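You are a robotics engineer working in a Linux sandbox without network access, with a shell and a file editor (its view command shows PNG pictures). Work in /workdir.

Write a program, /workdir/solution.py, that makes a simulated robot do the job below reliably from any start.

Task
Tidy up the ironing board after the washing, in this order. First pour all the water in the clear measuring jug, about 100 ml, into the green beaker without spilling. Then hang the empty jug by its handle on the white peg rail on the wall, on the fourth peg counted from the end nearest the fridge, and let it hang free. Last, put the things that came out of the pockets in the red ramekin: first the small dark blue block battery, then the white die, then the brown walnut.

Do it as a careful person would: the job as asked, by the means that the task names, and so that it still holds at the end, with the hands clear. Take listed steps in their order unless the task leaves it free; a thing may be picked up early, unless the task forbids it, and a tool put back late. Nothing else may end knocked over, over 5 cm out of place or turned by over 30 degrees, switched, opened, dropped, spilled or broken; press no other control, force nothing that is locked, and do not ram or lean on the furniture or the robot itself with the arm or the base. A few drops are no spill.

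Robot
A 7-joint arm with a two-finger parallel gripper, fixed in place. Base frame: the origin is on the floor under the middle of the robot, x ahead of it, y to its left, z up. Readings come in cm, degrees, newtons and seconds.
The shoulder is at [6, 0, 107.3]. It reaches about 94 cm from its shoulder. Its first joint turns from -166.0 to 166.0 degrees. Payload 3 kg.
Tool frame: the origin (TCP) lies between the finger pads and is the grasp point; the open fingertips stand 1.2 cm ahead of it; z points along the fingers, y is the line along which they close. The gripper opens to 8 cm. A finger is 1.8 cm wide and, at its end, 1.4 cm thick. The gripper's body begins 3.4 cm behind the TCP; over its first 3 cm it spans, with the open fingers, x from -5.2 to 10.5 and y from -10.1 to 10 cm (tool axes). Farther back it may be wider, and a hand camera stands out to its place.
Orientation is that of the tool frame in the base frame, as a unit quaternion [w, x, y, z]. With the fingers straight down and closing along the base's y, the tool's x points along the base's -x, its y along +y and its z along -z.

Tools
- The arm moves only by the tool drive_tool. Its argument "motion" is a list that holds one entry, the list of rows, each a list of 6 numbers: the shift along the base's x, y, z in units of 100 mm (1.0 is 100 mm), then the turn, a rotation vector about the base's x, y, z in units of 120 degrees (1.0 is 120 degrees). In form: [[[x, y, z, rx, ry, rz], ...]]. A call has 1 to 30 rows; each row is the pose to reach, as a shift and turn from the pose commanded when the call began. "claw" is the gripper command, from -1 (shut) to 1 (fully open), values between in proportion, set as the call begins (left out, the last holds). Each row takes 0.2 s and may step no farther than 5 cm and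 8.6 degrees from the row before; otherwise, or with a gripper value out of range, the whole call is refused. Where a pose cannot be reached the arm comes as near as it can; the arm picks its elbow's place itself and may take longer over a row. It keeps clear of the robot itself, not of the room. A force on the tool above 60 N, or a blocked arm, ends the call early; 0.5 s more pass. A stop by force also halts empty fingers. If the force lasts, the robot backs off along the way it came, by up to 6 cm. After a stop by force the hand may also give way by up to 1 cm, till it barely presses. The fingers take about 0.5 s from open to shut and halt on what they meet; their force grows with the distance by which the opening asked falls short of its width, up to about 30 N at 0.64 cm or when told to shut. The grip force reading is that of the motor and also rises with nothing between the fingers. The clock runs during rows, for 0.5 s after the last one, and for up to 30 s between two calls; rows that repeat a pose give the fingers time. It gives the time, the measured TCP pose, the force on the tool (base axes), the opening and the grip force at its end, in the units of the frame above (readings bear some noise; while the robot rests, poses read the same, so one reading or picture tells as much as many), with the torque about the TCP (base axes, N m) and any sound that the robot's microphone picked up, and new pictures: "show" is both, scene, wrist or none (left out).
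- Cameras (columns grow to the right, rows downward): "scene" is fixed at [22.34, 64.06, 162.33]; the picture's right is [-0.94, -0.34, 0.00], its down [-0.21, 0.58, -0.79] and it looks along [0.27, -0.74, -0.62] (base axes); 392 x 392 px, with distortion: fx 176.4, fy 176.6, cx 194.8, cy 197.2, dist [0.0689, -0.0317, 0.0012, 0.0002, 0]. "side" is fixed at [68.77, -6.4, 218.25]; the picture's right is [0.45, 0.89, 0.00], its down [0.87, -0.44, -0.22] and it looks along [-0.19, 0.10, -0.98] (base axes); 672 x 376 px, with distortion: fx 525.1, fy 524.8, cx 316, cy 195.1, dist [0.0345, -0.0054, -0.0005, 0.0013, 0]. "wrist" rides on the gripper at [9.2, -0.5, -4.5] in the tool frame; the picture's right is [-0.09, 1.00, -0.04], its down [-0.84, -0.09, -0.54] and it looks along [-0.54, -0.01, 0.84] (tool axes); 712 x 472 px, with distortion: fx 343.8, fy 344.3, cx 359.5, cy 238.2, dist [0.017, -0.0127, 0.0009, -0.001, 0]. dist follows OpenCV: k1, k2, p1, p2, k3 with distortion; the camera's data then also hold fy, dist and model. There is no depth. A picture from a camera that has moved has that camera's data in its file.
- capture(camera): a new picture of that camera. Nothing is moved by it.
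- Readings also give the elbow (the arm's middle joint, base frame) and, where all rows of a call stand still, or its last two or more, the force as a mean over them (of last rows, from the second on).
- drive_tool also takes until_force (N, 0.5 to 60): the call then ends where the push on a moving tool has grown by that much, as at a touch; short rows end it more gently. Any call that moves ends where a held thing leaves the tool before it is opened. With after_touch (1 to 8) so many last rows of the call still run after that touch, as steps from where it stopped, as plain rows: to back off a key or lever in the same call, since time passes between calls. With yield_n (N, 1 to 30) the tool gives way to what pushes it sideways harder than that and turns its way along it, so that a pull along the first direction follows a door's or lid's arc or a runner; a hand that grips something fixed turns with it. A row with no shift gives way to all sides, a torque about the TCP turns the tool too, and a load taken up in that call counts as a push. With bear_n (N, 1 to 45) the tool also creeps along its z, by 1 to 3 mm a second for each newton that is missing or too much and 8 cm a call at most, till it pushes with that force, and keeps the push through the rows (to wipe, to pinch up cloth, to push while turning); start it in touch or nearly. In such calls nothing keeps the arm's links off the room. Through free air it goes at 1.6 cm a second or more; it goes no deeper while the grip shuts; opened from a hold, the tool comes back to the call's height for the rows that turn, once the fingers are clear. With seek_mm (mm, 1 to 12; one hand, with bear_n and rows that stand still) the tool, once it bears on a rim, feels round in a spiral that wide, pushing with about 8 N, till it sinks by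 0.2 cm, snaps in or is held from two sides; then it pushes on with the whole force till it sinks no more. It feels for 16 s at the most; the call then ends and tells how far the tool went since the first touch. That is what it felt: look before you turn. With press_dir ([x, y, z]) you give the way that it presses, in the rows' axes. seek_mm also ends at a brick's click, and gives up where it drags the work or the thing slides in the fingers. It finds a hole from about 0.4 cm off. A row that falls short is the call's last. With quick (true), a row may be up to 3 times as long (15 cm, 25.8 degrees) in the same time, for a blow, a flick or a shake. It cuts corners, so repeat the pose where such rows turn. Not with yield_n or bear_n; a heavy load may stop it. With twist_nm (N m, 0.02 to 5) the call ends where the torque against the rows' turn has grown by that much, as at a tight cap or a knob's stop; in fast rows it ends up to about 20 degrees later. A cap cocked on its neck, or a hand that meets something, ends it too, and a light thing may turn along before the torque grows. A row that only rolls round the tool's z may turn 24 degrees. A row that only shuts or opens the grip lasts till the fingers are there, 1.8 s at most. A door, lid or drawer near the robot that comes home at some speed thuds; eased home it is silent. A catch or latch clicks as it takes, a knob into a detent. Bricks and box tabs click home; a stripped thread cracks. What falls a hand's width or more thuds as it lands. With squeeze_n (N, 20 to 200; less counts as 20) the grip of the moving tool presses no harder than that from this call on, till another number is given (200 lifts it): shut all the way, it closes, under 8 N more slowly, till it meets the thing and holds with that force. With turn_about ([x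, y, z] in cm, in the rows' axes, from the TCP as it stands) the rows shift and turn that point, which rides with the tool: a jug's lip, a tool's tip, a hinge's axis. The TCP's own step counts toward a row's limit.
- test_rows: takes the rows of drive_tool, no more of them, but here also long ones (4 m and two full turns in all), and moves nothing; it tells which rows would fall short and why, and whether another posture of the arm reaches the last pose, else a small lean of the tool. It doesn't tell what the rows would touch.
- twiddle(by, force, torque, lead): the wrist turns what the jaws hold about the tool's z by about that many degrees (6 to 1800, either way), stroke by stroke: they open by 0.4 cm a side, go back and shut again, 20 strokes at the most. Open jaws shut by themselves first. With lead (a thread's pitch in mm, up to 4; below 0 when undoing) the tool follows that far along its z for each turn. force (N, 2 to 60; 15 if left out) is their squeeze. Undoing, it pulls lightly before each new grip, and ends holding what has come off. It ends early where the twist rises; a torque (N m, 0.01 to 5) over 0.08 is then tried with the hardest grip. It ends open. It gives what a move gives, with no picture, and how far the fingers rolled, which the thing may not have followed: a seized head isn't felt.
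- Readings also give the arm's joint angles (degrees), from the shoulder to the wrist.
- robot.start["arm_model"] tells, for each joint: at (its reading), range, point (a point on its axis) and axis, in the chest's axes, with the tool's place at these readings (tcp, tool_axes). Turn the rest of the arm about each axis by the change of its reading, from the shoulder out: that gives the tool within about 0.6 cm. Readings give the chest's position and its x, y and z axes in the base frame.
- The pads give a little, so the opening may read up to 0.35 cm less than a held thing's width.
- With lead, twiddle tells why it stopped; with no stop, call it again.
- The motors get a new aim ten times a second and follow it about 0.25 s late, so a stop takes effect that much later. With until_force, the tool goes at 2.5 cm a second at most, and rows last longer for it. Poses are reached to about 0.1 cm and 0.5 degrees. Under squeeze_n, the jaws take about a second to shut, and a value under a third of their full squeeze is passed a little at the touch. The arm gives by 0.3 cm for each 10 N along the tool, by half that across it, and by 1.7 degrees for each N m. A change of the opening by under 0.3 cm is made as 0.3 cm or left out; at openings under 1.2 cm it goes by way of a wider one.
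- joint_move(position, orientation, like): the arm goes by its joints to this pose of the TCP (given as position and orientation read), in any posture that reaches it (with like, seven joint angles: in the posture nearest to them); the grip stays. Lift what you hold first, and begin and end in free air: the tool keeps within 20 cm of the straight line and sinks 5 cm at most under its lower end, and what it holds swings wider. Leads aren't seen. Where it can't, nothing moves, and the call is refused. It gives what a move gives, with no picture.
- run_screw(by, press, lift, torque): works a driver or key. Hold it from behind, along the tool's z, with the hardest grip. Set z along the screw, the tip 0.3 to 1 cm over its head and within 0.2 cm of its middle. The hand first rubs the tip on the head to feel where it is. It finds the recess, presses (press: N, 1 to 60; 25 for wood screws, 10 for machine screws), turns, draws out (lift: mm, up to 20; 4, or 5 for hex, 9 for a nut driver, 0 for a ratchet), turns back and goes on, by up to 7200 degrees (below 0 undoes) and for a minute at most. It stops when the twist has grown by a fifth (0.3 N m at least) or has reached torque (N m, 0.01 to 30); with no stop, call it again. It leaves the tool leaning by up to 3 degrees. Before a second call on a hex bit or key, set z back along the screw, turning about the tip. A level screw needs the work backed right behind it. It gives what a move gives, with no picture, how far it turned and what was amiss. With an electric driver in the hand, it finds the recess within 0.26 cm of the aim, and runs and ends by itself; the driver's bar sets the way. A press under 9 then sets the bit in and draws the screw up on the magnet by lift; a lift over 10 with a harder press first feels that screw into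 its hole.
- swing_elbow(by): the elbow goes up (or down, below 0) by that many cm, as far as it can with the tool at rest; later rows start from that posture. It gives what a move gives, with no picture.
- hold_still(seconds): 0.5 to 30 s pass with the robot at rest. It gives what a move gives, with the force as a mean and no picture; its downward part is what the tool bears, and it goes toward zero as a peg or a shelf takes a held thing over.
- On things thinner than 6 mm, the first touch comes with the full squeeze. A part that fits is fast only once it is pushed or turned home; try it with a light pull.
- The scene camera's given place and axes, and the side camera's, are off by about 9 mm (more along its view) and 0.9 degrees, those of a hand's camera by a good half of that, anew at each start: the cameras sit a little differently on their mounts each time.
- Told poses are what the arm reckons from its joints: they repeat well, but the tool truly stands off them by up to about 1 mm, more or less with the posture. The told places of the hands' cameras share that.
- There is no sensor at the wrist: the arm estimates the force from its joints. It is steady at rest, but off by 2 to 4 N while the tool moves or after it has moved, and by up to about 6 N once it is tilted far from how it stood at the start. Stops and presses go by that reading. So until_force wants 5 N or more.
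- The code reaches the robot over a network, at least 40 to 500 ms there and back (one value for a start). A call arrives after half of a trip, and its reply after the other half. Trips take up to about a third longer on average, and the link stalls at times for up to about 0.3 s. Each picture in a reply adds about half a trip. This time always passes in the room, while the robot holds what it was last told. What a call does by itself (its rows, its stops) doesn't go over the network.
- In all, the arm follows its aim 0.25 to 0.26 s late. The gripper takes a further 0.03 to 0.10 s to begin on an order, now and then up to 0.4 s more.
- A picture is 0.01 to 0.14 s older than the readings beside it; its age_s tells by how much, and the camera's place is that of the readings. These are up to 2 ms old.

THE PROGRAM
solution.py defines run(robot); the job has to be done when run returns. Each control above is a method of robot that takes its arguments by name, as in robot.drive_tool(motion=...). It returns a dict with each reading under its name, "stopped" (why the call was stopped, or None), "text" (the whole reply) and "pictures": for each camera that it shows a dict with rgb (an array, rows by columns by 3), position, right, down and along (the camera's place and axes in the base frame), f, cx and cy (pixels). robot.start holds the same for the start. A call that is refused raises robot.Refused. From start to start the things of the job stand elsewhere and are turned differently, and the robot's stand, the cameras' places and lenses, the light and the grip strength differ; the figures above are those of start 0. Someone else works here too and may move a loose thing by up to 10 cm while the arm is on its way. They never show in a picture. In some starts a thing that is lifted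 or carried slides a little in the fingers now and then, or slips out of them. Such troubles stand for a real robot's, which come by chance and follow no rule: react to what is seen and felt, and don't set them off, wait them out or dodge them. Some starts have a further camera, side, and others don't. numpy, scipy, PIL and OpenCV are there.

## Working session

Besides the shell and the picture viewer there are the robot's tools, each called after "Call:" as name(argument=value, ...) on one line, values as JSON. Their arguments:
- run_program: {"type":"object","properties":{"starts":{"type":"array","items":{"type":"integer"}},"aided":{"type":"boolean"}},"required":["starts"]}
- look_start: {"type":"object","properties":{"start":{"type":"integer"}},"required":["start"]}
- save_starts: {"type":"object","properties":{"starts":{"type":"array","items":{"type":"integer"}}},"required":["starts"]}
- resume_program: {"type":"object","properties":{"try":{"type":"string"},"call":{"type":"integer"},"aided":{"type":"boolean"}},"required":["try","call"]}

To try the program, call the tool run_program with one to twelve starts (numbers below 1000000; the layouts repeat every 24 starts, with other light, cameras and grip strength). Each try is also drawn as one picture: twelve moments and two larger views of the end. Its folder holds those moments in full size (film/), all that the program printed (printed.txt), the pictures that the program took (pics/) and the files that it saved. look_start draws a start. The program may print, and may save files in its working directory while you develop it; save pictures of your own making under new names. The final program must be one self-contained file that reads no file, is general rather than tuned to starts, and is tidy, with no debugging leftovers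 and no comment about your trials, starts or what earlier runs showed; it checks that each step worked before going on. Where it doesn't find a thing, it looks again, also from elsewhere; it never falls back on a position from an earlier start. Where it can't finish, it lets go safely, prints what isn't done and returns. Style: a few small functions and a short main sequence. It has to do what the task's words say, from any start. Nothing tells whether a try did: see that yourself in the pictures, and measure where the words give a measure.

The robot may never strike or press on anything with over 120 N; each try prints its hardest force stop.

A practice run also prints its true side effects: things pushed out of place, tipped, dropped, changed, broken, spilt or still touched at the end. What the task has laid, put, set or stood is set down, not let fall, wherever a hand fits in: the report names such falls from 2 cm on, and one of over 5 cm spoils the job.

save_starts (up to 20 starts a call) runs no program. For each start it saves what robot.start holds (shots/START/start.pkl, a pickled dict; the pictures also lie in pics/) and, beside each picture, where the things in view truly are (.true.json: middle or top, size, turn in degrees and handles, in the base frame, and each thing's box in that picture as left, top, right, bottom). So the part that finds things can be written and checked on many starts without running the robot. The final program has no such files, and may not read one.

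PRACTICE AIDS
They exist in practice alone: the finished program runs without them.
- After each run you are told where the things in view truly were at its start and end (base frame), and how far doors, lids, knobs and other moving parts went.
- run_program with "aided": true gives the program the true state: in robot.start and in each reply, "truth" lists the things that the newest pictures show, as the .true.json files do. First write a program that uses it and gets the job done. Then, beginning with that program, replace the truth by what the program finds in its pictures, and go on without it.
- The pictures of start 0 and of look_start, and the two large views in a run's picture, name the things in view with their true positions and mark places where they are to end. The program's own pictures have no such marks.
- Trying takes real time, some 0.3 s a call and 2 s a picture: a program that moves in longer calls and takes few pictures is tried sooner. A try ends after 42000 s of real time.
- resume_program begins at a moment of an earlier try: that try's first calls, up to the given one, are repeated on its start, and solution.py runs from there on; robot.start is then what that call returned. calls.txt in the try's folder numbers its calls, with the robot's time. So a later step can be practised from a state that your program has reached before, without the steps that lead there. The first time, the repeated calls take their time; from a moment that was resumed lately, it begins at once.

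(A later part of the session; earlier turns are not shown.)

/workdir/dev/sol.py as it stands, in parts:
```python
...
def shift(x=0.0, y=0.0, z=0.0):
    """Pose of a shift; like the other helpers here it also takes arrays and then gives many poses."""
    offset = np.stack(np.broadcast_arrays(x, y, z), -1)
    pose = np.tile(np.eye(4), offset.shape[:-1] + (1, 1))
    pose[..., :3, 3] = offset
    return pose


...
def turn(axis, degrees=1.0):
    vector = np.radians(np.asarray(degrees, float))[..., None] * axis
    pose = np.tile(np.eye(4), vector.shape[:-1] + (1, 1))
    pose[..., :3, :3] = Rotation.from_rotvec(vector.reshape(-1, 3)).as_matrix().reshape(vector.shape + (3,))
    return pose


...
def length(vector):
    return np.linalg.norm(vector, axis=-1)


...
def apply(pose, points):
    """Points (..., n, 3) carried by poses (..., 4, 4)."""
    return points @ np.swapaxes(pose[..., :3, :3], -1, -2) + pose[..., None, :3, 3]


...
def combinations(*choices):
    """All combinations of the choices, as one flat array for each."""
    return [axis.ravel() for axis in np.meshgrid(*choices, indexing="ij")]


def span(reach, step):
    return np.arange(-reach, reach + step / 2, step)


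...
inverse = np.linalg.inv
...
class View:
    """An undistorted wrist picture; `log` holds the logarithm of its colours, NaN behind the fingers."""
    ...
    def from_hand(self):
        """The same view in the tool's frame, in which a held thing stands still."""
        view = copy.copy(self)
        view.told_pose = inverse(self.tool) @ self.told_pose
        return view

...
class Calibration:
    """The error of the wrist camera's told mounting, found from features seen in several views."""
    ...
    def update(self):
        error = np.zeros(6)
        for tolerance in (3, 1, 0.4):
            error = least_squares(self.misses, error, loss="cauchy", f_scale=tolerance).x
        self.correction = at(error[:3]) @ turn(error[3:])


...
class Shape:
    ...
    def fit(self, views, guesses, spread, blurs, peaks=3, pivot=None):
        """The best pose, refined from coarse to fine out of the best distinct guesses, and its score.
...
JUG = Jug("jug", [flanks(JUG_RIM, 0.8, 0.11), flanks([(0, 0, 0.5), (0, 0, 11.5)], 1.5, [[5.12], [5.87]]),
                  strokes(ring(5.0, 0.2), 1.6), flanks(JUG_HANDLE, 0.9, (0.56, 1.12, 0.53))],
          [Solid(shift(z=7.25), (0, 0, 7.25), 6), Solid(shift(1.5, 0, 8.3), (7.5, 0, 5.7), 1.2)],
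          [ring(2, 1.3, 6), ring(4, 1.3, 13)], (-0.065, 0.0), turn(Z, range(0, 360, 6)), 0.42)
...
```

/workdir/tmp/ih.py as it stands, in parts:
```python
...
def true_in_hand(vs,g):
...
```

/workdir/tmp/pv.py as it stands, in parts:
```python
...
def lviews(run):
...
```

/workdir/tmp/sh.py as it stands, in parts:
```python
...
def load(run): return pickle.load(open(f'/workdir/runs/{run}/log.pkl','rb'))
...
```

View /workdir/tmp/o.png

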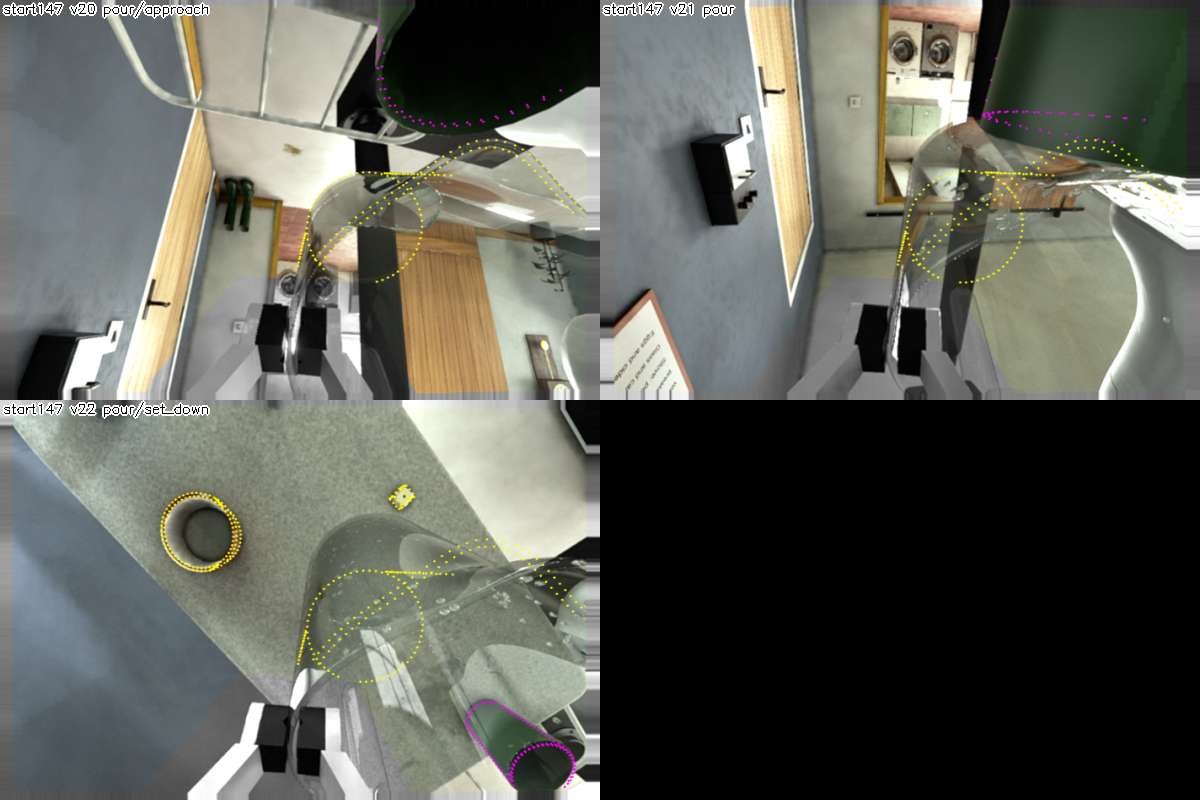

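```bash
cd /workdir && cat dev/p3_vision.py dev/p4_things.py; grep -n "" runs/029_start147/log.txt | sed -n 1,40p | cut -c1-170
```

```text
# ---------------------------------------------------------------- pictures

def camera_pose(picture):
    pose = at(picture["position"])
    axes = np.transpose([picture["right"], picture["down"], picture["along"]])
    pose[:3, :3] = Rotation.from_matrix(axes).as_matrix()
    return pose


def sample(image, pixels):
    """The image's values at pixels (n, ..., 2); NaN outside of it."""
    flat = np.ascontiguousarray(pixels.reshape(len(pixels), -1, 2), np.float32)
    values = cv2.remap(image, flat, None, cv2.INTER_LINEAR, borderValue=(np.nan,) * 4)
    return values.reshape(pixels.shape[:-1] + image.shape[2:])


class View:
    """An undistorted wrist picture; `log` holds the logarithm of its colours, NaN behind the fingers."""

    def __init__(self, picture, tool, opening, calibration):
        self.told_pose, self.tool, self.calibration = camera_pose(picture), tool, calibration
        self.lens = np.array([[picture["f"], 0, picture["cx"]],
                              [0, picture.get("fy", picture["f"]), picture["cy"]], [0, 0, 1]])
        rgb = np.asarray(picture["rgb"], np.float32)
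        maps = cv2.initUndistortRectifyMap(self.lens, np.array(picture.get("dist", [0] * 5), float), None,
                                           self.lens, rgb.shape[1::-1], cv2.CV_32FC1)
        rgb = cv2.remap(rgb, *maps, cv2.INTER_CUBIC, borderMode=cv2.BORDER_REPLICATE).clip(0, 255)
        self.free = cv2.remap(np.ones(rgb.shape[:2], np.uint8), *maps, cv2.INTER_NEAREST)
        for side in (-1, 1):
            finger = np.array([(x, side * (opening / 2 + y), z) for x in (-1.4, 1.4)
                               for y, z in ((-0.5, 1.7), (2, 1.7), (-0.5, -1), (3.3, -2), (0, -3.4), (3.3, -3.4))])
            cv2.fillConvexPoly(self.free, cv2.convexHull(self.project(tool, finger).astype(np.int32)), 0)
        self.log = np.where(self.free[..., None], np.log(rgb + 12), np.float32(np.nan))
        self.grey, self.tints = rgb.mean(2), None

    def balance(self, board):
        """Set `tints`: red and blue against green, with the board's grey cloth for white."""
        tints = self.blurred(1.5)[..., ::2] - self.blurred(1.5)[..., 1:2]
        pixels = self.project(board, CLOTH)
        cloth, terms = sample(tints, pixels[None])[0], np.c_[pixels, np.ones(len(pixels))]
        plain, slopes = np.isfinite(cloth[:, 0]), np.zeros((3, 2))
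        for _ in range(4 if plain.sum() > 20 else 0):
            slopes = np.linalg.lstsq(terms[plain], cloth[plain], rcond=None)[0]
            misses = length(cloth - terms @ slopes)
            plain = misses <= np.nanpercentile(misses, 70)
        rows, columns = np.indices(self.free.shape)[..., None]
        self.tints = (tints - columns * slopes[0] - rows * slopes[1] - slopes[2]).astype(np.float32)

    @lru_cache(maxsize=8)
    def blurred(self, blur):
        return cv2.GaussianBlur(self.log, (2 * int(1.5 * blur + 0.5) + 1,) * 2, 0.7 * blur)

    @lru_cache(maxsize=8)
    def grain(self, blur):
        """The direction of even the faintest edges and lines, as a vector at twice their normal's angle."""
        down, right = np.gradient(cv2.GaussianBlur(np.log(self.grey + 12), (0, 0), 0.75))
        power = np.where(self.free, cv2.GaussianBlur(right ** 2 + down ** 2, (0, 0), 2.5) + 1e-4, np.float32(np.nan))
        directions = np.dstack([right ** 2 - down ** 2, 2 * right * down]) / power[..., None]
        return cv2.GaussianBlur(directions, (2 * int(2 * blur) + 1,) * 2, blur)

    @property
    def pose(self):
        return self.told_pose @ self.calibration.correction

    def from_hand(self):
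        """The same view in the tool's frame, in which a held thing stands still."""
        view = copy.copy(self)
        view.told_pose = inverse(self.tool) @ self.told_pose
        return view

    def without(self, things):
        """The same view with no tints where it shows these things, given with their poses."""
        view = copy.copy(self)
        view.tints = self.tints.copy()
        for thing, pose in things.items():
            pixels = thing.pixels(self, pose[None])[0].reshape(-1, 2).astype(np.int32)
            if (length(pixels) < 3000).any():
                cv2.fillConvexPoly(view.tints, cv2.convexHull(pixels[length(pixels) < 3000]), (np.nan, np.nan))
        return view

    def project(self, poses, points):
        """The pixels of points that are carried by poses; far off for those behind the camera."""
        matrix = (self.lens @ (inverse(self.pose) @ poses)[..., :3, :]).astype(np.float32)
        seen = apply(matrix, np.asarray(points, np.float32))
        return np.where(seen[..., 2:] > 0, seen[..., :2] / np.maximum(seen[..., 2:], 0.5), -1e4)


class Calibration:
    """The error of the wrist camera's told mounting, found from features seen in several views."""

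    def __init__(self):
        self.correction, self.features, self.matches = np.eye(4), [], []

    def add(self, view):
        sift = cv2.SIFT_create(1500, contrastThreshold=0.015)
        spots, marks = sift.detectAndCompute(view.grey.astype(np.uint8), view.free)
        if len(spots) < 2:
            return
        rays = np.array([(spot.pt[0] - 0.25, spot.pt[1] - 0.25, 1) for spot in spots]) @ inverse(view.lens).T
        features = view.told_pose, unit(rays), marks, np.array([spot.size for spot in spots])
        for other in self.features:
            if length(place(view.told_pose) - place(other[0])) > 6:
                self.match(features, other)
        self.features.append(features)
        if len(self.features) > 5:
            self.update()

    def match(self, features_a, features_b):
        """Keep the pairs of rays that nearly meet, away from the robot's own moving body."""
        (told_a, rays_a, marks_a, sizes_a), (told_b, rays_b, marks_b, sizes_b) = features_a, features_b
        first, second = told_a @ self.correction, told_b @ self.correction
        i, j = np.array([(best.queryIdx, best.trainIdx) for best, other in cv2.BFMatcher().knnMatch(marks_a, marks_b, 2)
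                         if best.distance < 0.75 * other.distance], int).reshape(-1, 2).T
        a, b = rays_a[i] @ first[:3, :3].T, rays_b[j] @ second[:3, :3].T
        base, normal = place(second) - place(first), np.cross(a, b) + 1e-9
        depth = (np.cross(base, b) * normal).sum(1) / length(normal) ** 2
        points = place(first) + depth[:, None] * a
        good = (depth > 18) & (np.abs(normal @ base) / length(normal) < 1.5 + 0.025 * depth) & (length(points[:, :2]) > 24)
        if good.any():
            weights = 1 / (1 + (sizes_a[i] + sizes_b[j]) / 12)
            self.matches.append((told_a, told_b, rays_a[i][good], rays_b[j][good], weights[good]))

    def misses(self, error):
        """How far, in about pixels, matched rays miss each other under a mounting error."""
        correction, misses = at(error[:3]) @ turn(error[3:]), [0.5 * error]
        for first, second, rays_a, rays_b, weights in self.matches:
            first, second = first @ correction, second @ correction
            a, b, base = rays_a @ first[:3, :3].T, rays_b @ second[:3, :3].T, place(second) - place(first)
            across = np.cross(base, a)
            misses.append(320 * weights * (across * b).sum(1) / np.hypot(length(across), length(np.cross(base, b))))
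        return np.concatenate(misses)

    def update(self):
        error = np.zeros(6)
        for tolerance in (3, 1, 0.4):
            error = least_squares(self.misses, error, loss="cauchy", f_scale=tolerance).x
        self.correction = at(error[:3]) @ turn(error[3:])


# ---------------------------------------------------------------- fitting outlines
# An outline is an array (strokes, 6, 6): short strokes of six points. Each point is the middle of an
# ellipsoid with three signed half axes, and is seen at that one's silhouette; a sharp edge has none.

def strokes(corners, size, half_axes=0.0):
    """A line through corners, cut into strokes of about this size."""
    corners = np.hstack(np.broadcast_arrays(corners, half_axes)).astype(float)
    along = np.r_[0, np.cumsum(length(np.diff(corners[:, :3], axis=0)))]
    count = 6 * max(1, round(along[-1] / size))
    spots = (np.arange(count) + 0.5) / count * along[-1]
    return np.stack([np.interp(spots, along, column) for column in corners.T], -1).reshape(-1, 6, 6)


def flanks(corners, size, half_axes):
    """Both silhouettes of something round, given by points on its axis."""
    return np.vstack([strokes(corners, size, np.multiply(half_axes, side)) for side in (-1, 1)])


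def ring(radius, height, count=49):
    angles = np.linspace(0, 2 * np.pi, count)
    return np.stack([radius * np.cos(angles), radius * np.sin(angles), np.full(count, height)], -1)


class Shape:
    """What a thing looks like.

    `contrast` is the step in brightness that counts half as an edge; `body` hides the strokes behind it.
    """

    def __init__(self, parts, contrast=None, body=None):
        self.outline = np.vstack(parts).astype(np.float32)
        self.contrast, self.body = contrast, body

    def pixels(self, view, poses):
        """Where the strokes lie in a view, and their normals there."""
        points, half_axes = self.outline[..., :3], np.abs(self.outline[..., 3:]) + 1e-3
        if self.outline[..., 3].any():
            sight = (place(inverse(poses) @ view.pose)[:, None] - points[:, 3]) / half_axes[:, 3]
            along = unit((points[:, -1] - points[:, 0]) / half_axes[:, 3])
            across = np.cross(along, sight)
            sine = 1 / np.maximum(length(across), 1)[..., None]
            outward = sine * (sine * np.cross(across, along) + np.sign(self.outline[:, 0, 3:4]) * across * np.sqrt(1 - sine ** 2))
            points = points + half_axes * outward[:, :, None].astype(np.float32)
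        pixels = view.project(poses, points.reshape(*points.shape[:-3], -1, 3)).reshape(len(poses), -1, 6, 2)
        return pixels, unit((pixels[:, :, -1:] - pixels[:, :, :1])[..., ::-1] * np.float32([1, -1]))

    def edges(self, view, poses, blur):
        """The strength, from 0 to 1, of the edge under each stroke; NaN where it is out of sight."""
        image, (pixels, normal) = view.blurred(blur), self.pixels(view, poses)
        left, right = (sample(image, pixels + side * 1.2 * blur * normal).mean(2) for side in (-1, 1))
        energy = ((left - right) ** 2).mean(-1)
        if self.body:
            middles = self.outline[..., :3].mean(1)
            sight = place(inverse(poses) @ view.pose)[:, None] - middles
            hidden = self.body.distance(middles + 0.3 * sight / length(sight)[..., None]) < -0.005
            energy[hidden & ~self.outline[:, 0, 3].astype(bool)] = np.nan
        return np.sqrt(energy) / (np.sqrt(energy) + self.contrast)

    def score(self, views, poses, blur=1.0):
        """How well the outline at each pose lies on the views' edges; `blur` (pixels) is the catching range."""
        batches = np.array_split(poses, len(poses) // 1000 + 1)
        return np.concatenate([seen_mean(np.hstack([self.edges(view, batch, blur) for view in views]))
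                               for batch in batches])

    def refine(self, views, pose, spread, blur, pivot):
        """Climb to the best pose nearby; it shifts, turns and grows about the pivot."""
        def changed(changes):
            poses = at(changes[:, :3]) @ turn(changes[:, 3:6])
            poses[:, :3, :3] *= 1 + changes[:, 6, None, None]
            return pivot @ poses @ inverse(pivot) @ pose

        random, middle = np.random.default_rng(0), np.zeros(7)
        for _ in range(6):
            changes = np.vstack([middle, middle + spread * random.standard_normal((100, 7))])
            top = changes[np.argsort(-self.score(views, changed(changes), blur))[:10]]
            middle, spread = top[:5].mean(0), 0.75 * top.std(0) + 0.25 * spread
        return changed(middle[None])[0]

    def fit(self, views, guesses, spread, blurs, peaks=3, pivot=None):
        """The best pose, refined from coarse to fine out of the best distinct guesses, and its score.

        `spread` is how far to look: along x, y, z, about x, y, z, and in size (as a fraction).
        """
        guesses, poses = np.reshape(guesses, (-1, 4, 4)), []
        scores, marks = self.score(views, guesses, blurs[0]), apply(guesses, self.outline[::4, 0, :3])
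        while len(poses) < peaks and np.isfinite(scores).any():
            best = np.argmax(scores)
            poses.append(guesses[best])
            scores[length(marks - marks[best]).max(1) <= 3 * max(spread[:3])] = -np.inf
        for blur in blurs[1:]:
            poses = [self.refine(views, pose, np.multiply(spread, blur / blurs[1]), blur,
                                 at(place(pose)) if pivot is None else pivot) for pose in poses]
        scores = self.score(views, np.array(poses), blurs[-1])
        best = poses[np.argmax(scores)]
        return best @ np.diag([1 / length(best[:3, 0])] * 3 + [1]), scores.max()


def seen_mean(values):
    """The mean of each row, in which what is out of sight (NaN) counts a little against it."""
    return np.nansum(values, 1) / (0.8 * np.isfinite(values).sum(1) + 0.2 * values.shape[1])


# ---------------------------------------------------------------- what there is
# The frames of board and rail have y toward the wall, so x points to the right as one faces it: to the
# fridge's end of the room. The board's origin is on its top, a peg's in its knob, a thing's in its foot.

BOARD_SIDE = [(-37, 0, 0), (-37, 17.5, 0), (-35.5, 18.9, 0), (33.5, 18.9, 0), (41, 17.3, 0), (72, 4.5, 0),
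              (73.5, 2, 0), (73.5, 0, 0)]
BOARD = Shape([strokes(np.multiply(BOARD_SIDE, (1, side, 1)), 9) for side in (-1, 1)], 0.15)


def inset(points):
    """How far points in the board's frame lie within its edge."""
    x, y = points[..., 0], np.abs(points[..., 1])
    return np.min([x + 37, 73.5 - x, 18.9 - y, 31.6 - 0.38 * x - 0.92 * y], 0)


CLOTH = np.stack(combinations(np.arange(-36, 73.0), span(18, 1), 0), -1)
CLOTH = CLOTH[inset(CLOTH) > 0]


def fit_board(views, shoulder):
    """The ironing board's pose and how well it fits."""
    heading, along, away = combinations(np.arange(-75, 36, 3), np.arange(-39, 61, 3), np.arange(25, 80, 2))
    poses = at(shoulder - 19.5 * Z) @ turn(Z, heading) @ shift(along, away)
    return BOARD.fit(views, poses, (2, 1.5, 1.5, 0, 0, 1.5, 0.015), (6, 3, 1.5), 8)


def level(views, board):
    """The board, raised or lowered to where the grain of its cloth agrees in all views."""
    boards = board @ shift(z=span(3, 0.04))
    grain = np.nan_to_num([sample((view.blurred(1) - view.blurred(3)).mean(2).clip(-0.05, 0.05),
                                  view.project(boards, CLOTH[inset(CLOTH) > 2])) for view in views])
    return boards[np.argmax((grain.sum(0) ** 2).mean(1) / (grain ** 2).sum(0).mean(1))]


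PEG_PLACES = shift(12.52 * np.arange(2.5, -3, -1))
PEG_NUMBER = 4
PEG_SLOPE = -0.12
PEG = Shape([flanks([(0, y, PEG_SLOPE * y) for y in (1.8, 6)], 1.4, 0.6),
             strokes(apply(turn(X, 90), ring(0.3, 0)), 0.2, 0.87)], 0.08)
PLATE = Shape([strokes([(x, 7.3, -5.8), (x, 7.3, 3.4)], 2) for x in (-37.3, 37.3)] +
              [strokes([(-37.3, 7.3, z), (37.3, 7.3, z)], 9) for z in (-5.8, 3.4)], 0.4)
RAIL = Shape([PLATE.outline] + [PEG.outline + np.r_[peg, 0, 0, 0] for peg in place(PEG_PLACES)], 0.1)


def fit_rail(views, board):
    """The pose of the rail on the wall behind the board, and how well it fits."""
    poses = board @ shift(*combinations(np.arange(-40, 70, 2), np.arange(12, 40, 2), np.arange(35, 76, 1.5)))
    pose, _ = PLATE.fit(views, poses, (1.5, 1.5, 1, 0, 0, 1, 0.015), (5, 3, 2), 4)
    return RAIL.fit(views, pose @ shift(*combinations(span(3, 0.5), span(2, 0.5), span(1, 0.5))),
                    (0.4, 0.4, 0.3, 0, 0, 0.7, 0.01), (2, 2, 1))


def rail_solids(rail):
    """The pegs, their plate, the wall, and the fire blanket that hangs on it."""
    pegs = [Solid(peg @ turn(X, 83) @ shift(z=z), (0, 0, reach), radius)
            for peg in rail @ PEG_PLACES for z, reach, radius in ((0, 1, 1.2), (-4, 3.5, 0.7))]
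    return pegs + [Solid(rail @ shift(0, 8.4, -1.2), (37.5, 1.1, 4.7)), Solid(rail @ shift(y=29.3), (200, 20, 200)),
                   Solid(rail @ shift(-45, 7, -37), (10, 2.8, 18))]


class Thing(Shape):
    """A loose thing, told by its outline and by the `tint` that its `skin` points show.

    `bulk` are the solids that it fills, `stances` the ways in which it may stand, and `least` is the
    lowest score at which it counts as seen.
    """

    def __init__(self, name, parts, bulk, skin, tint, stances, least, **looks):
        super().__init__(parts, **looks)
        self.name, self.bulk, self.skin, self.tint = name, bulk, np.vstack(skin), np.float32(tint)
        self.stances, self.least, self.middle = np.array(stances), least, bulk[0].pose

    def shown(self, view, pose):
        """The share of the skin that is in sight."""
        return np.isfinite(sample(view.tints, view.project(pose[None], self.skin))).mean()

    def colouring(self, views, poses):
        """The share of the skin that shows the thing's tint."""
        tints = np.hstack([sample(view.tints, view.project(poses, self.skin)) for view in views])
        depth = (tints @ self.tint / length(self.tint) ** 2).clip(0.75, 1.7)
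        return seen_mean(np.exp(-(length(tints - depth[..., None] * self.tint) / (0.02 + length(self.tint) / 3)) ** 2))

    def score(self, views, poses, blur=1.0):
        return super().score(views, poses, blur) * np.minimum(0.1 + 1.5 * self.colouring(views, poses), 1)

    def search(self, views, spots):
        """The best pose of the thing as it stands at one of the spots, and its score."""
        for count, yaws in ((300, [0]), (30, [0, 45, 90, 135])):
            spots = spots[np.argsort(-np.max([self.score(views, spots @ turn(Z, yaw), 2) for yaw in yaws], 0))[:count]]
        return self.fit(views, spots[:, None] @ self.stances, (0.4, 0.4, 0, 0, 0, 6, 0.02), (2, 2, 1))


class Jug(Thing):
    """The clear jug. Its tint is that of the water in it, which helps to find it but may be missing."""

    def edges(self, view, poses, blur):
        pixels, normal = self.pixels(view, poses)
        x, y, grain = normal[:, :, 0, 0], normal[:, :, 0, 1], sample(view.grain(blur), pixels).mean(2)
        return grain[..., 0] * (x * x - y * y) + 2 * grain[..., 1] * x * y

    def score(self, views, poses, blur=1.0):
        return Shape.score(self, views, poses, blur) + np.minimum(self.colouring(views, poses), 0.6) / 8

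    def holds_water(self, pose, view):
        """Whether, seen from above, its bottom is less red than its wall."""
        bottom, wall = (np.nanmedian(sample(view.tints, view.project(pose[None], points))[..., 0])
                        for points in (ring(3.8, 1), ring(5.5, 5)))
        return bottom - wall < 0.45 * self.tint[0]


def cup(name, tint, radii, height, wall):
    """Something round and open at the top, with its radii from the foot to the rim."""
    heights = np.linspace(0.1, height - 0.1, len(radii))
    parts = [strokes(ring(radius, z), 1.5) for radius, z in
             ((radii[0], 0.1), (radii[-1], heights[-1]), (radii[-1] - wall, heights[-1]))]
    parts.append(flanks(heights[:, None] * Z, 1.5, np.array(radii)[:, None]))
    skin = [ring(np.interp(z, heights, radii) - wall / 2, z, 13) for z in (0.4 * height, 0.7 * height, height)]
    middle, half_size = shift(z=height / 2), (0, 0, height / 2)
    return Thing(name, parts, [Solid(middle, half_size, max(radii))], skin, tint, [shift()], 0.2,
                 contrast=0.2, body=Solid(middle @ shift(z=-0.2), half_size, radii[0]))


def block(name, tint, size, symmetry, least, contrast):
    half_size = np.divide(size, 2)
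    corners = np.stack(combinations((-1, 1), (-1, 1), (0, 2)), -1) * half_size
    edges = [strokes(pair, 1.2) for pair in itertools.combinations(corners, 2) if (pair[0] != pair[1]).sum() == 1]
    body = Solid(shift(z=half_size[2]), half_size)
    faces = {half_size[up]: spin @ inverse(body.pose) for up, spin in enumerate((turn(Y, 90), turn(X, 90), shift()))}
    stances = [turn(Z, yaw) @ shift(z=z) @ face for yaw in range(0, symmetry, 15) for z, face in faces.items()]
    return Thing(name, edges, [body], [0.6 * corners + 0.4 * half_size * Z], tint, stances, least,
                 contrast=contrast, body=body)


BEAKER = cup("beaker", (-0.37, -0.35), (2.9, 3.55), 9.5, 0.15)
RAMEKIN = cup("ramekin", (0.5, 0.0), (3.85, 4.3), 4.2, 0.35)
DOSING_BALL = cup("dosing ball", (-0.45, 0.25), (2.2, 3.1, 3.2, 2.7), 5.5, 0.2)
BATTERY = block("battery", (-0.39, 0.51), (4.5, 1.7, 2.6), 180, 0.28, 0.3)
DIE = block("die", (0.05, -0.12), (1.76, 1.76, 1.76), 90, 0.18, 0.4)
WALNUT = Thing("walnut", [strokes(ring(0.5, 1.5), 0.2, (1.25, 0.93, 0.93))],
               [Solid(shift(z=1.5), (0.3, 0, 1.5), 1.5)], [ring(1.0, 1.5, 9)], (0.38, -0.6),
               turn(Z, range(0, 180, 30)), 0.22, contrast=0.3)
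JUG_SPOUT = np.exp(-(np.linspace(-180, 180, 97) / 18.5) ** 2)
JUG_RIM = ring(5.87 + 1.17 * JUG_SPOUT, 14.38 - 0.13 * JUG_SPOUT, 97)
JUG_HANDLE = [(6.2, 0, 13.3), (8.2, 0, 13.28), (9, 0, 12.9), (9.45, 0, 12.2), (9.55, 0, 11.4), (9.25, 0, 3.2)]
JUG = Jug("jug", [flanks(JUG_RIM, 0.8, 0.11), flanks([(0, 0, 0.5), (0, 0, 11.5)], 1.5, [[5.12], [5.87]]),
                  strokes(ring(5.0, 0.2), 1.6), flanks(JUG_HANDLE, 0.9, (0.56, 1.12, 0.53))],
          [Solid(shift(z=7.25), (0, 0, 7.25), 6), Solid(shift(1.5, 0, 8.3), (7.5, 0, 5.7), 1.2)],
          [ring(2, 1.3, 6), ring(4, 1.3, 13)], (-0.065, 0.0), turn(Z, range(0, 360, 6)), 0.42)
THINGS = [RAMEKIN, BEAKER, DOSING_BALL, JUG, BATTERY, WALNUT, DIE]


1:  10.8 board [42.55 36.53 85.3 ] 0.56
2:  26.8 v6 x4 ramekin [55.2  46.18 87.3 ] 16 s 0.46 c 0.53 err [ 0.    0.08 -0.2 ]
3:  26.8 v6 x4 beaker [11.13 29.61 87.3 ] 3 s 0.58 c 0.53 err [-0.17 -0.09 -0.15]
4:  26.8 v6 x4 dosing ball [74.73 45.06 87.3 ] 21 s 0.53 c 0.68 err [ 0.03  0.06 -0.15]
5:  26.8 v6 x4 jug [40.33 35.5  87.3 ] 82 s 0.82 c 0.86 err [ 0.04  0.04 -0.15]
6:  26.8 v6 x4 battery [64.79 29.79 87.3 ] 156 s 0.56 c 0.91 err [-0.01  0.09 -0.2 ]
7:  26.8 v6 x4 walnut [77.6  21.25 87.3 ] 107 s 0.43 c 0.62 err [-0.1   0.15 -0.2 ]
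8:  26.8 v6 x4 die [44.92 24.2  87.3 ] 99 s 0.38 c 0.82 err [-0.08  0.   -0.12]
9:  43.7 rail [10.08 28.21 56.  ] 0.53 [0.68 0.5  0.43 0.43 0.48 0.43]
10:  58.0 rail [10.33 27.79 56.08] 0.53 [0.6  0.46 0.49 0.5  0.47 0.46]
11:  71.8 v12 x2 beaker [11.23 29.64 87.3 ] 5 s 0.60 c 0.66 err [-0.07 -0.06 -0.15]
12:  82.4 v15 x3 jug [40.29 35.55 87.3 ] 81 s 0.76 c 0.87 err [ 0.01  0.08 -0.15]
13:  90.4 travel the jug 4.8 [ 48.  19.   0.  92. -14.  96. -32.] off 4.0
14:  92.0 v16 x1 jug [40.22 35.6  87.3 ] 82 s 0.74 c 0.92 err [-0.07  0.13 -0.15]
15:  92.0 v16 still jug True shown 1.00 sees 0.71
16:  92.0    #47 pour/take/pick_up drive_tool {'until_force': 10} F [-1.1, -1.8, 2.7] M [0.05, -0.05, 0.07] w 4.0 
17:  96.7    #48 pour/take/pick_up drive_tool {'claw': -1.0} F [-0.3, -1.7, 4.9] M [0.21, 0.18, -0.01] w 0.52 
18: 100.1 v17 grip pour/take/pick_up [-0.3 -0.2  1. ] [-0.5  3.1  1.6] err [ 0.02  0.03  0.06 -0.04  0.03  0.12]
19: 100.1 way the beaker 4.1
20: 111.9 v18 grip pour/approach [ 0.1  0.  -0. ] [0.6 3.6 0.6] err [-0.2   0.04 -0.09 -0.19  0.15 -0.26]
21: 111.9 v18 x1 beaker [11.09 29.52 87.3 ] 12 s 0.60 c 0.58 err [-0.21 -0.18 -0.15]
22: 111.9 v18 still beaker True shown 1.00 sees 0.59
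23: 115.8 v19 grip pour/approach [-0.   0.   0.2] [-0.4  1.3 -0. ] err [-0.01  0.07 -0.01 -0.09  0.19  0.06]
24: 115.8 v19 x1 beaker [11.15 29.52 87.3 ] 17 s 0.29 c 0.39 err [-0.15 -0.18 -0.15]
25: 115.8 v19 still beaker True shown 0.59 sees 0.25
26: 119.3 v20 grip pour/approach [-0. -0.  0.] [-0.1  0.3 -0.4] err [-0.    0.    0.15 -0.04  0.15  0.18]
27: 119.3 v20 x1 beaker [ 6.62 26.6  87.3 ] 8 s 0.14 c 0.23 err [-4.68 -3.1  -0.15]
28: 119.3 v20 still beaker True shown 0.41 sees 0.18
29: 127.8 v21 grip pour [-0.  0.  0.] [-0. -0. -0.] err [-2.17 -0.06 -0.06 -2.41  0.17 -2.52]
30: 140.7 way set the jug down 6.5
31: 163.0 v22 grip pour/set_down [0.3 0.1 0.1] [-0.7 18.8  6.2] err [-0.1   0.05  0.07 -0.07  0.39  0.03]
32: 166.2 v23 grip pour/set_down [-0.   0.   0.1] [0.4 0.1 0.2] err [-0.11  0.02  0.19 -0.15  0.45  0.15]
33: 166.2    #70 pour/set_down/lower drive_tool {'until_force': 7} F [-0.7, -1.6, 2.1] M [0.23, -0.05, 0.1] w 0.4 stopped in row 7: the force on the tool changed by as mu
34: 169.4    #70 SHORT pour/set_down/lower [ 0.03 -0.03 -1.21] [-0.07  0.18  0.2 ] [ 52.    5.6  -1.3 118.6  -3.2  60.1 -96.8]
35: 183.5 v26 x3 jug [38.22 37.   87.3 ] 144 s 0.67 c 0.42 err [-0.05  0.05 -0.15]
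36: 190.8 travel the jug 4.3 [ 43.   8.  -6. 110.  29.  77.  64.] off 2.0
37: 192.4 v27 x1 jug [38.33 36.91 87.3 ] 144 s 0.77 c 0.28 err [ 0.06 -0.04 -0.15]
38: 192.4 v27 still jug True shown 1.00 sees 0.75
39: 192.4    #86 hang/take/pick_up drive_tool {'until_force': 10} F [-0.8, -0.3, 2.7] M [-0.2, -0.18, 0.01] w 3.96 
40: 197.0    #87 hang/take/pick_up drive_tool {'claw': -1.0} F [-0.6, 0.8, 4.4] M [-0.26, -0.1, -0.08] w 0.52 
```

```bash
cd /workdir
cat tmp/pv.py; cat tmp/com.py | head -60; cat tmp/t33.py | head -40; cat tmp/ih.py | head -50; cat dev/wrap.py
```

```text
"""pv.py run n n n ... : whole views with believed outlines"""
from com import *
TH={t.name:t for t in THINGS}
def lviews(run):
    L=load(run); V=[]
    class Lazy:
        def __len__(s): return len(L)
        def __getitem__(s,i):
            l=L[i]
            if 'v' not in l:
                cal=Calibration(); cal.correction=l['cal']; v=l['v']=View(l['pic'],tp(l['state']),l['state']['grip_width'],cal); v.l=l; v.n=i; v.tag=l['tag']
                v.truth={k.split()[-1]:t for k,t in l['truth'].items()}
                if l['board'] is not None: v.balance(l['board'])
            return l['v']
    z=Lazy(); z.L=L; return z
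def save(ims,cols,f='tmp/o.png'):
    ims=ims+[ims[0]*0]*(-len(ims)%cols); cv2.imwrite(f,np.vstack([np.hstack(ims[i:i+cols]) for i in range(0,len(ims),cols)])[...,::-1])
if __name__=='__main__':
    ims=[]
    for a in sys.argv[1:]:
        if 'start' in a: V=lviews(a); r=a; continue
        v=V[int(a)]; l=v.l
        im=draw(v,[(TH[k],p) if k!=l['held'] else (TH[k],v.tool@inverse(l['grasp'])) for k,p in l['poses'].items()])
        ims.append(label(cv2.resize(im,(600,400),interpolation=cv2.INTER_AREA),f"{r[4:]} v{a} {v.tag}"))
    save(ims,2 if len(ims)<5 else 3)
import sys,time,json,glob; sys.path[:0]=['/workdir/tmp','/workdir/dev']
from sol import *
from sh import *
np.set_printoptions(precision=2,suppress=True,linewidth=170)
B=pickle.load(open('/workdir/tmp/boards.pkl','rb'))
def tp(r): return at(r['position'])@turn(Rotation.from_quat(np.roll(r["orientation"], -1)).as_rotvec(degrees=True))
def start(i): return pickle.load(open(f'/workdir/shots/{i}/start.pkl','rb'))
def draw(view,items,crop=None,size=None,gain=None,dots=True):
    """items: list of (shape,pose); crop: (point, radius_cm)"""
    im=getattr(view,'rgb',None); im=np.where(np.isfinite(view.log),np.exp(view.log)-12,view.grey[...,None]) if im is None else im; o=np.zeros(2); k=1
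    if crop is not None:
        c=view.project(np.eye(4),np.array([crop[0]])); d=apply(inverse(view.pose),np.array([crop[0]]))[:,2:]; r=float(view.lens[0,0]*crop[1]/d[0,0]); o=c[0]-r; k=size/(2*r)
        im=cv2.warpAffine(im,np.array([[k,0,-k*o[0]],[0,k,-k*o[1]]],float),(size,size),flags=cv2.INTER_CUBIC)
    g=gain or 125/np.median(im[im>0]) if (im>0).any() else 1
    im=np.ascontiguousarray(np.clip(im*g,0,255).astype(np.uint8))
    for n,(sh,p) in enumerate(items):
        px,_=sh.pixels(view,p[None]); e=sh.edges(view,p[None],1)[0]
        for st,ee in zip(px[0],e):
            if np.isfinite(ee):
                for q in st[::2]: cv2.circle(im,tuple(((q-o)*k*16).astype(int).tolist()),12,[(255,255,0),(255,0,255),(0,255,255)][n%3],-1,cv2.LINE_AA,4)
    return im
def label(im,t): cv2.putText(im,str(t),(3,13),0,.45,(255,255,255),3); cv2.putText(im,str(t),(3,13),0,.45,(0,0,0),1); return im
def views(run,ncal=10):
    import os
    L=load(run); cal=Calibration(); V=[View(l['pic'],tp(l['state']),l['state']['grip_width'],cal) for l in L]
    for v,l in zip(V,L): v.tag=l['tag']; v.truth={k.split()[-1]:t for k,t in l['truth'].items()}; v.state=l['state']
    f=f'/workdir/runs/{run}/cal{ncal}.npy'
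    if os.path.exists(f): cal.correction=np.load(f)
    else:
        for v in V[:ncal]: cal.add(v)
        cal.update(); np.save(f,cal.correction)
    return V
def tpose(t):
    p=shift(*t['centre'][:2],t['foot_top_z'][0])@turn(Z,t['yaw'])
    return p@shift(-1.45) if 'jug' in t['name'] else p
from ih import *
import sol
cv2.setNumThreads(1)
def key(v): return np.array([(7.5,0,10.5) if 'hang' in v.tag or v.nom[0,0]>0 else (-7.2,0,14.5),(0,0,0)])
def err(v,p): return apply(inverse(v.true)@p,key(v))-key(v)
V=[v for v in data() if key(v)[0,0]<0 and (v.run!='011_start2' or v.group==0)]
class J(Jug): score=Shape.score
JUG.__class__=J
for mode in sys.argv[1:]:
  a,b,c=map(float,mode.split(','))
  sp=np.exp(-(np.linspace(-180, 180, 97) / 18.5) ** 2); rim=ring(5.87 + 1.17 * sp, 14.38 - 0.13 * sp, 97)
  JUG.outline=np.vstack([flanks(rim, a, 0.11), flanks([(0, 0, 0.5), (0, 0, 11.5)], b, [[5.12], [5.87]]),strokes(ring(5.0, 0.2), c), flanks(JUG_HANDLE, 0.9, (0.56, 1.12, 0.53))]).astype(np.float32)
  rnd=np.random.default_rng(2); E=[]; t0=time.time()
  for v in V:
    g0=turn(X,2.5*np.sign(v.nom[1,3]))@v.nom if abs(v.x[4])<2 else v.true
    g=turn(Y,rnd.choice([-1,1])*rnd.uniform(5,14))@g0@turn(Z,rnd.uniform(-4,4))@shift(z=rnd.uniform(0,1))
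    spin,around,down=combinations(span(20,2),span(9,1.5),np.arange(-1.6,0.5,0.4))
    f=lambda G:JUG.fit([v],G,(.1,.04,.1,.8,.6,.6,0),(4,3,2,1.2),4,pivot=shift())
    R=[f(g0),f(g),f(turn(Y,spin)@g@turn(Z,around)@shift(z=down))]
    E.append([[s,*length(err(v,p))] for p,s in R])
  E=np.array(E); print(mode,'near err',E[:,0,1:].mean(0),E[:,0,1:].max(0),'wide',E[:,2,1:].mean(0),E[:,2,1:].max(0),(time.time()-t0)/len(V))
  bad=(E[:,2,1]>.9)|(E[:,2,2]>1.1); print('  bad gains over true',np.sort((E[:,2,0]-E[:,0,0])[bad]),'\n  good gains over stale',np.sort((E[:,2,0]-E[:,1,0])[E[:,1,2]>1])[:12],flush=True)
from pv import *
P=np.array([(1.45,0,7.25),(9.5,0,8)])
def true_in_hand(vs,g):
    def pose(x): return at(x[:3])@turn(x[3:])@g
    def res(x):
        r=[x*[.02,.5,.02,.003,.003,.003]]
        for v in vs:
            t=v.truth['jug']; p=v.tool@pose(x)
            r+=[(apply(p,P)-[t['centre'],t['handles'][0]]).ravel(),[.1*np.hypot(*p[:2,0])*((bearing(p[:3,0])-t['yaw']+180)%360-180)]]
            if 'tilt' in t: r+=[[.1*(np.degrees(np.arccos(p[2,2]))-t['tilt'])]]
        return np.concatenate(r)
    x=least_squares(res,np.zeros(6)).x; return pose(x),x
def groups(r):
    V=lviews(r); G=[]; g=None
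    for k,l in enumerate(V.L):
        if l['held']!='jug': g=None; continue
        if g is None: g=(inverse(l['grasp']),[]); G.append(g)
        if any('jug' in n for n in l['truth']): g[1].append(V[k].from_hand())
    return G
def energy(vs):
    H=[]
    for v in vs:
        g=cv2.GaussianBlur(np.log(v.rgb+12).mean(2),(0,0),.7); e=np.hypot(cv2.Sobel(g,-1,1,0),cv2.Sobel(g,-1,0,1))/4; H.append(e/(e+.1))
    return np.mean(H,0)
if __name__=='__main__':
    ims=[]
    for r,j in (('011_start9',0),('011_start9',1),('011_start8',0),('011_start8',1)):
        g,vs=groups(r)[j]; vs=vs[:3] if (r,j)==('011_start8',0) else vs; p,x=true_in_hand(vs,g); print(r,x)
        v=copy.copy(vs[0]); v.rgb=np.repeat(energy(vs)[...,None]*300,3,2); ims.append(draw(v,[(JUG_EDGES,p)],gain=1))
    save(ims,2)
def data():
    D=pickle.load(open('tmp/ih.pkl','rb')); V=[]
    for d in D:
        cal=Calibration(); cal.correction=d['cal']; v=View(d['pic'],tp(d['state']),d['state']['grip_width'],cal).from_hand(); v.__dict__.update({k:d[k] for k in 'run group n tag nom true x'.split()}); V.append(v)
    return V


# ---- recorder (development only)
import pickle,time,sys,traceback
np.set_printoptions(precision=2,suppress=True,linewidth=200)
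_run=run
def run(robot):
    f=open('log.txt','w'); log=[]; R=[]; G=globals()
    def say(*a): print(f"{R[0].arm.reading['t']:6.1f}" if R else '',*a,file=f,flush=True)
    def stack(): return '/'.join(x.name for x in traceback.extract_stack()[:-2] if x.name in NAMES)
    NAMES='find_board find_things find_rail pour hang stow take set_down approach thread locate check_hanging lies_inside stand_back still_there pick_up carry lower let_go withdraw'.split()
    init=Room.__init__
    def _init(s,r): init(s,r); R.append(s)
    Room.__init__=_init
    class Spy:
        def __init__(s): s.n=0; s.start=robot.start; s.Refused=robot.Refused
        def __getattr__(s,k):
            def call(**a):
                s.n+=1
                try: r=getattr(robot,k)(**a)
                except robot.Refused as e: say('   refused',k,str(e)[:150]); raise
                if k=='capture': s.last=r; return r
                sound=[l for l in r['text'].split('\n') if any(w in l.lower() for w in ('sound','heard','thud','click'))]
                if r['stopped'] or sound or 'until_force' in a or a.get('claw')==-1 or np.linalg.norm(r['force'])>9:
                    say(f'   #{s.n}',stack(),k,{x:a[x] for x in a if x in('until_force','claw')},'F',r['force'],'M',r['moment'],'w',r['grip_width'],r['stopped'] or '',*sound)
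                return r
            return call
    spy=Spy(); snap=Room.snap
    def _snap(s):
        before=dict(s.poses); v=snap(s); r=spy.last
        log.append(dict(tag=stack(),call=spy.n,cam='wrist',pic=r['pictures']['wrist'],truth={t['name']:t for t in r.get('truth',[])},state={k:x for k,x in s.arm.reading.items() if k not in('pictures','truth')},
                        poses={t.name:p for t,p in before.items()},held=s.held and s.held.name,grasp=s.grasp,board=s.board,rail=s.rail,cal=s.calibration.correction))
        v.n=len(log)-1
        for t,p in before.items():
            if s.poses.get(t) is not p: say(f'v{v.n} MOVED',t.name,place(p),'->',place(s.poses[t]) if t in s.poses else None)
        return v
    Room.snap=_snap
    def hook(owner,name,show):
        old=owner[name] if owner is G else getattr(owner,name)
        def new(*a,**k): r=old(*a,**k); show(r,*a); return r
        owner.__setitem__(name,new) if owner is G else setattr(owner,name,new)
    def err(t,v,p):
        T=[x for k,x in log[getattr(v,'n',-1)]['truth'].items() if k.endswith(t.name)] if log else []
        return '' if not T else f"err {place(p@t.middle@shift(1.45*(t is JUG)))-T[0]['centre']}"
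    hook(Thing,'search',lambda r,t,v,*a: say(f"v{getattr(v[-1],'n',len(log))} x{len(v)}",t.name,place(r[0]),f'{bearing(r[0][:3,0]):.0f} s {r[1]:.2f} c {t.colouring(v,r[0][None])[0]:.2f}',err(t,v[-1],r[0])))
    hook(G,'fit_board',lambda r,*a: say('board',place(r[0]),f'{r[1]:.2f}'))
    hook(G,'fit_rail',lambda r,v,b: say('rail',place(inverse(b)@r[0]),f'{r[1]:.2f}',PEG.score(v,r[0]@PEG_PLACES)))
    hook(G,'cheapest',lambda r,c,w: say('way',w,f'{c[r]:.1f}'))
    hook(Arm,'travel',lambda r,a,p,c,s,w: ('view' not in w or np.abs(a.joints-p[r]).max()>15) and say('travel',w,f'{c[r]:.1f}',a.joints.round(),'off',np.abs(a.joints-p[r]).max().round()))
    hook(Arm,'reached',lambda r,a,p: r or say(f'   #{spy.n} SHORT',stack(),*difference(a.pose,p),a.joints))
    hook(Room,'still_there',lambda r,s,t,p,v: say(f'v{v.n} still',t.name,r,f'shown {t.shown(v,p):.2f} sees {s.sees(t,v):.2f}'))
    hook(Room,'follow',lambda r,s,t,v: r and say(f'FOLLOWED',t.name,place(s.poses[t])))
    cg=check_grip
    def _cg(room):
        g=room.grasp; r=cg(room)
        T=[x for k,x in log[-1]['truth'].items() if k.endswith(room.held.name)]
        e=T and (apply(inverse(room.carried),np.array([T[0]['centre'],*T[0].get('handles',[])[:1]]))-([(1.45,0,7.25),(9.5,0,8)] if room.held is JUG else place(room.held.middle))).ravel()
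        say(f'v{len(log)-1} grip',stack(),*[x.round(1) for x in difference(np.eye(4),inverse(room.grasp)@g)],'err',e)
        return r
    G['check_grip']=_cg
    lg=let_go
    def _lg(room,*a):
        t=room.held
        if t is not JUG: say('RELEASE',t.name,f"{place(room.carried@t.middle)[2]-place(room.poses[t]@t.middle)[2]-.6:.1f}")
        return lg(room,*a)
    G['let_go']=_lg
    G['print']=lambda *a,**k: __builtins__['print'](*a,**k) if isinstance(__builtins__,dict) else __builtins__.print(*a,**k)
    P=G['print']
    def _print(*a,**k):
        P(*a,**k)
        if 'file' not in k: say('PRINT',*a)
    G['print']=_print
    try: _run(spy)
    except Exception: traceback.print_exc(file=f); P(traceback.format_exc()[-300:])
    import resource; say('cpu',round(time.process_time()),'MB',resource.getrusage(0).ru_maxrss//1000)
    pickle.dump(log,open('log.pkl','wb'))
```

```bash
cd /workdir && python3 tmp/pv.py 029_start147 15 24 25 26
```

```text
(no output)
```

View /workdir/tmp/o.png

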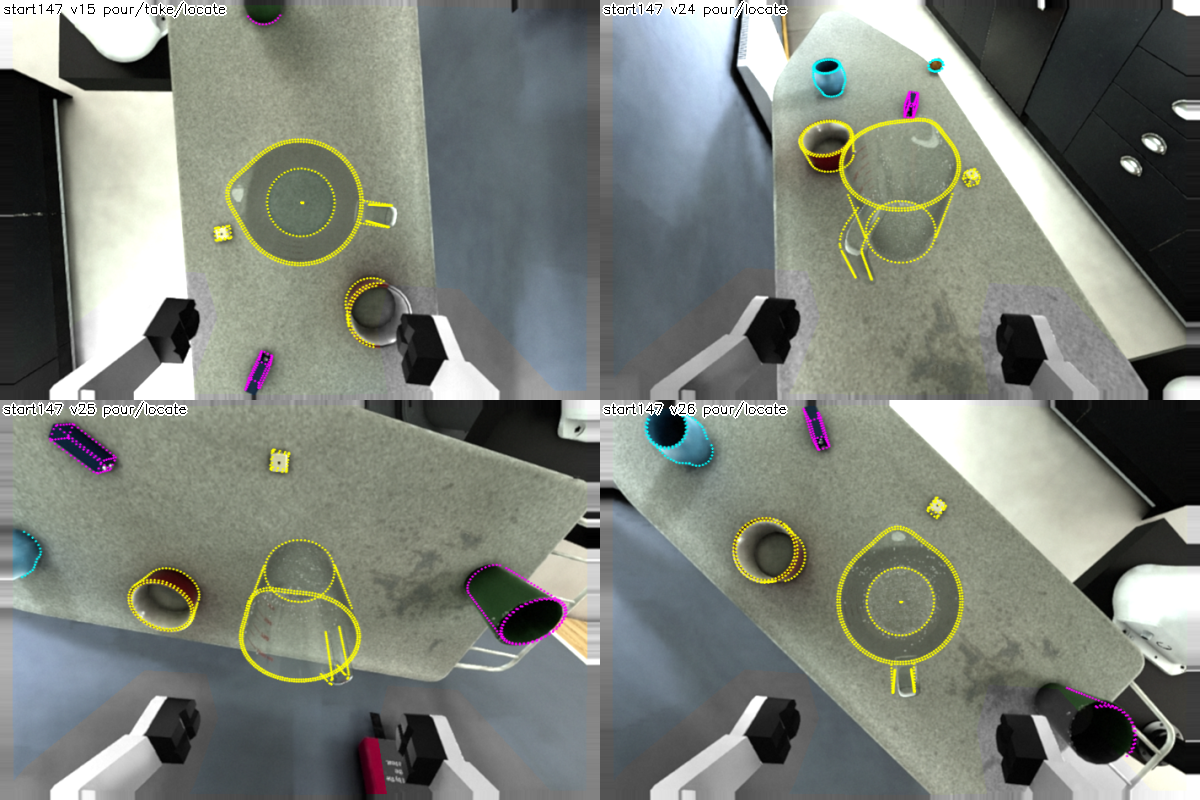

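```bash
cd /workdir && cat > tmp/t50.py <<'E'
"""collect the views taken right after tipping"""
from ih import *
D=[]
for d in sorted(glob.glob('runs/02[789]_start*')+glob.glob('runs/020_start*')+glob.glob('runs/01[567]_start*')):
    r=d[5:]
    try: V=lviews(r)
    except Exception as e: print(r,e); continue
    for k,l in enumerate(V.L):
        if l['held']=='jug' and l['tag'] in('pour','pour/approach') and any('jug' in n for n in l['truth']):
            if l['tag']!='pour' and V.L[k+1]['tag']!='pour': continue
            v=V[k].from_hand(); p,x=true_in_hand([v],inverse(l['grasp']))
            D.append(dict(run=r,n=k,tag=l['tag'],pic=l['pic'],state=l['state'],cal=l['cal'],nom=inverse(l['grasp']),true=p,x=x,group=0))
pickle.dump(D,open('tmp/ih2.pkl','wb')); print(len(D))
E
python3 tmp/t50.py
cat > tmp/t51.py <<'E'
from ih import *
cv2.setNumThreads(1)
def data2():
    for d in pickle.load(open('tmp/ih2.pkl','rb')):
        cal=Calibration(); cal.correction=d['cal']; v=View(d['pic'],tp(d['state']),d['state']['grip_width'],cal).from_hand(); v.__dict__.update({k:d[k] for k in 'run group n tag nom true x'.split()}); yield v
K=np.array([(-7.2,0,14.5),(0,0,0)])
def err(v,p): return length(apply(inverse(v.true)@p,K)-K)
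if __name__=='__main__':
  for v in data2():
    if v.tag!='pour' or v.run<'027': continue
    pose=v.nom
    spin, around, down = combinations(span(24, 2), span(9, 1.5), np.arange(-1.6, 0.5, 0.4))
    R=[JUG.fit([v], guesses, (0.1, 0.04, 0.1, 0.9, 0.6, 0.6, 0), (4, 3, 2, 1.2), 4, pivot=shift()) for guesses in (turn(X, span(2, 2)) @ pose, turn(Y, spin) @ pose @ turn(Z, around) @ shift(z=down),v.true)]
    print(v.run,v.n,'nom',err(v,pose),*[f'| {s:.2f} {err(v,p)}' for p,s in R])
E
python3 tmp/t51.py
```

```text
84Traceback (most recent call last):
  File "/workdir/tmp/t51.py", line 13, in <module>
    R=[JUG.fit([v], guesses, (0.1, 0.04, 0.1, 0.9, 0.6, 0.6, 0), (4, 3, 2, 1.2), 4, pivot=shift()) for guesses in (turn(X, span(2, 2)) @ pose, turn(Y, spin) @ pose @ turn(Z, around) @ shift(z=down),v.true)]
       ~~~~~~~^^^^^^^^^^^^^^^^^^^^^^^^^^^^^^^^^^^^^^^^^^^^^^^^^^^^^^^^^^^^^^^^^^^^^^^^^^^^^^^^^^^^
  File "/workdir/dev/sol.py", line 544, in fit
    scores, marks = self.score(views, guesses, blurs[0]), apply(guesses, self.outline[::4, 0, :3])
                    ~~~~~~~~~~^^^^^^^^^^^^^^^^^^^^^^^^^^
  File "/workdir/dev/sol.py", line 663, in score
    return Shape.score(self, views, poses, blur) + np.minimum(self.colouring(views, poses), 0.6) / 8
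                                                              ~~~~~~~~~~~~~~^^^^^^^^^^^^^^
  File "/workdir/dev/sol.py", line 640, in colouring
    tints = np.hstack([sample(view.tints, view.project(poses, self.skin)) for view in views])
                       ~~~~~~^^^^^^^^^^^^^^^^^^^^^^^^^^^^^^^^^^^^^^^^^^^^
  File "/workdir/dev/sol.py", line 333, in sample
    values = cv2.remap(image, flat, None, cv2.INTER_LINEAR, borderValue=(np.nan,) * 4)
cv2.error: OpenCV(4.12.0) /io/opencv/modules/imgproc/src/imgwarp.cpp:694: error: (-215:Assertion failed) !ssize.empty() in function 'remapBilinear'
```

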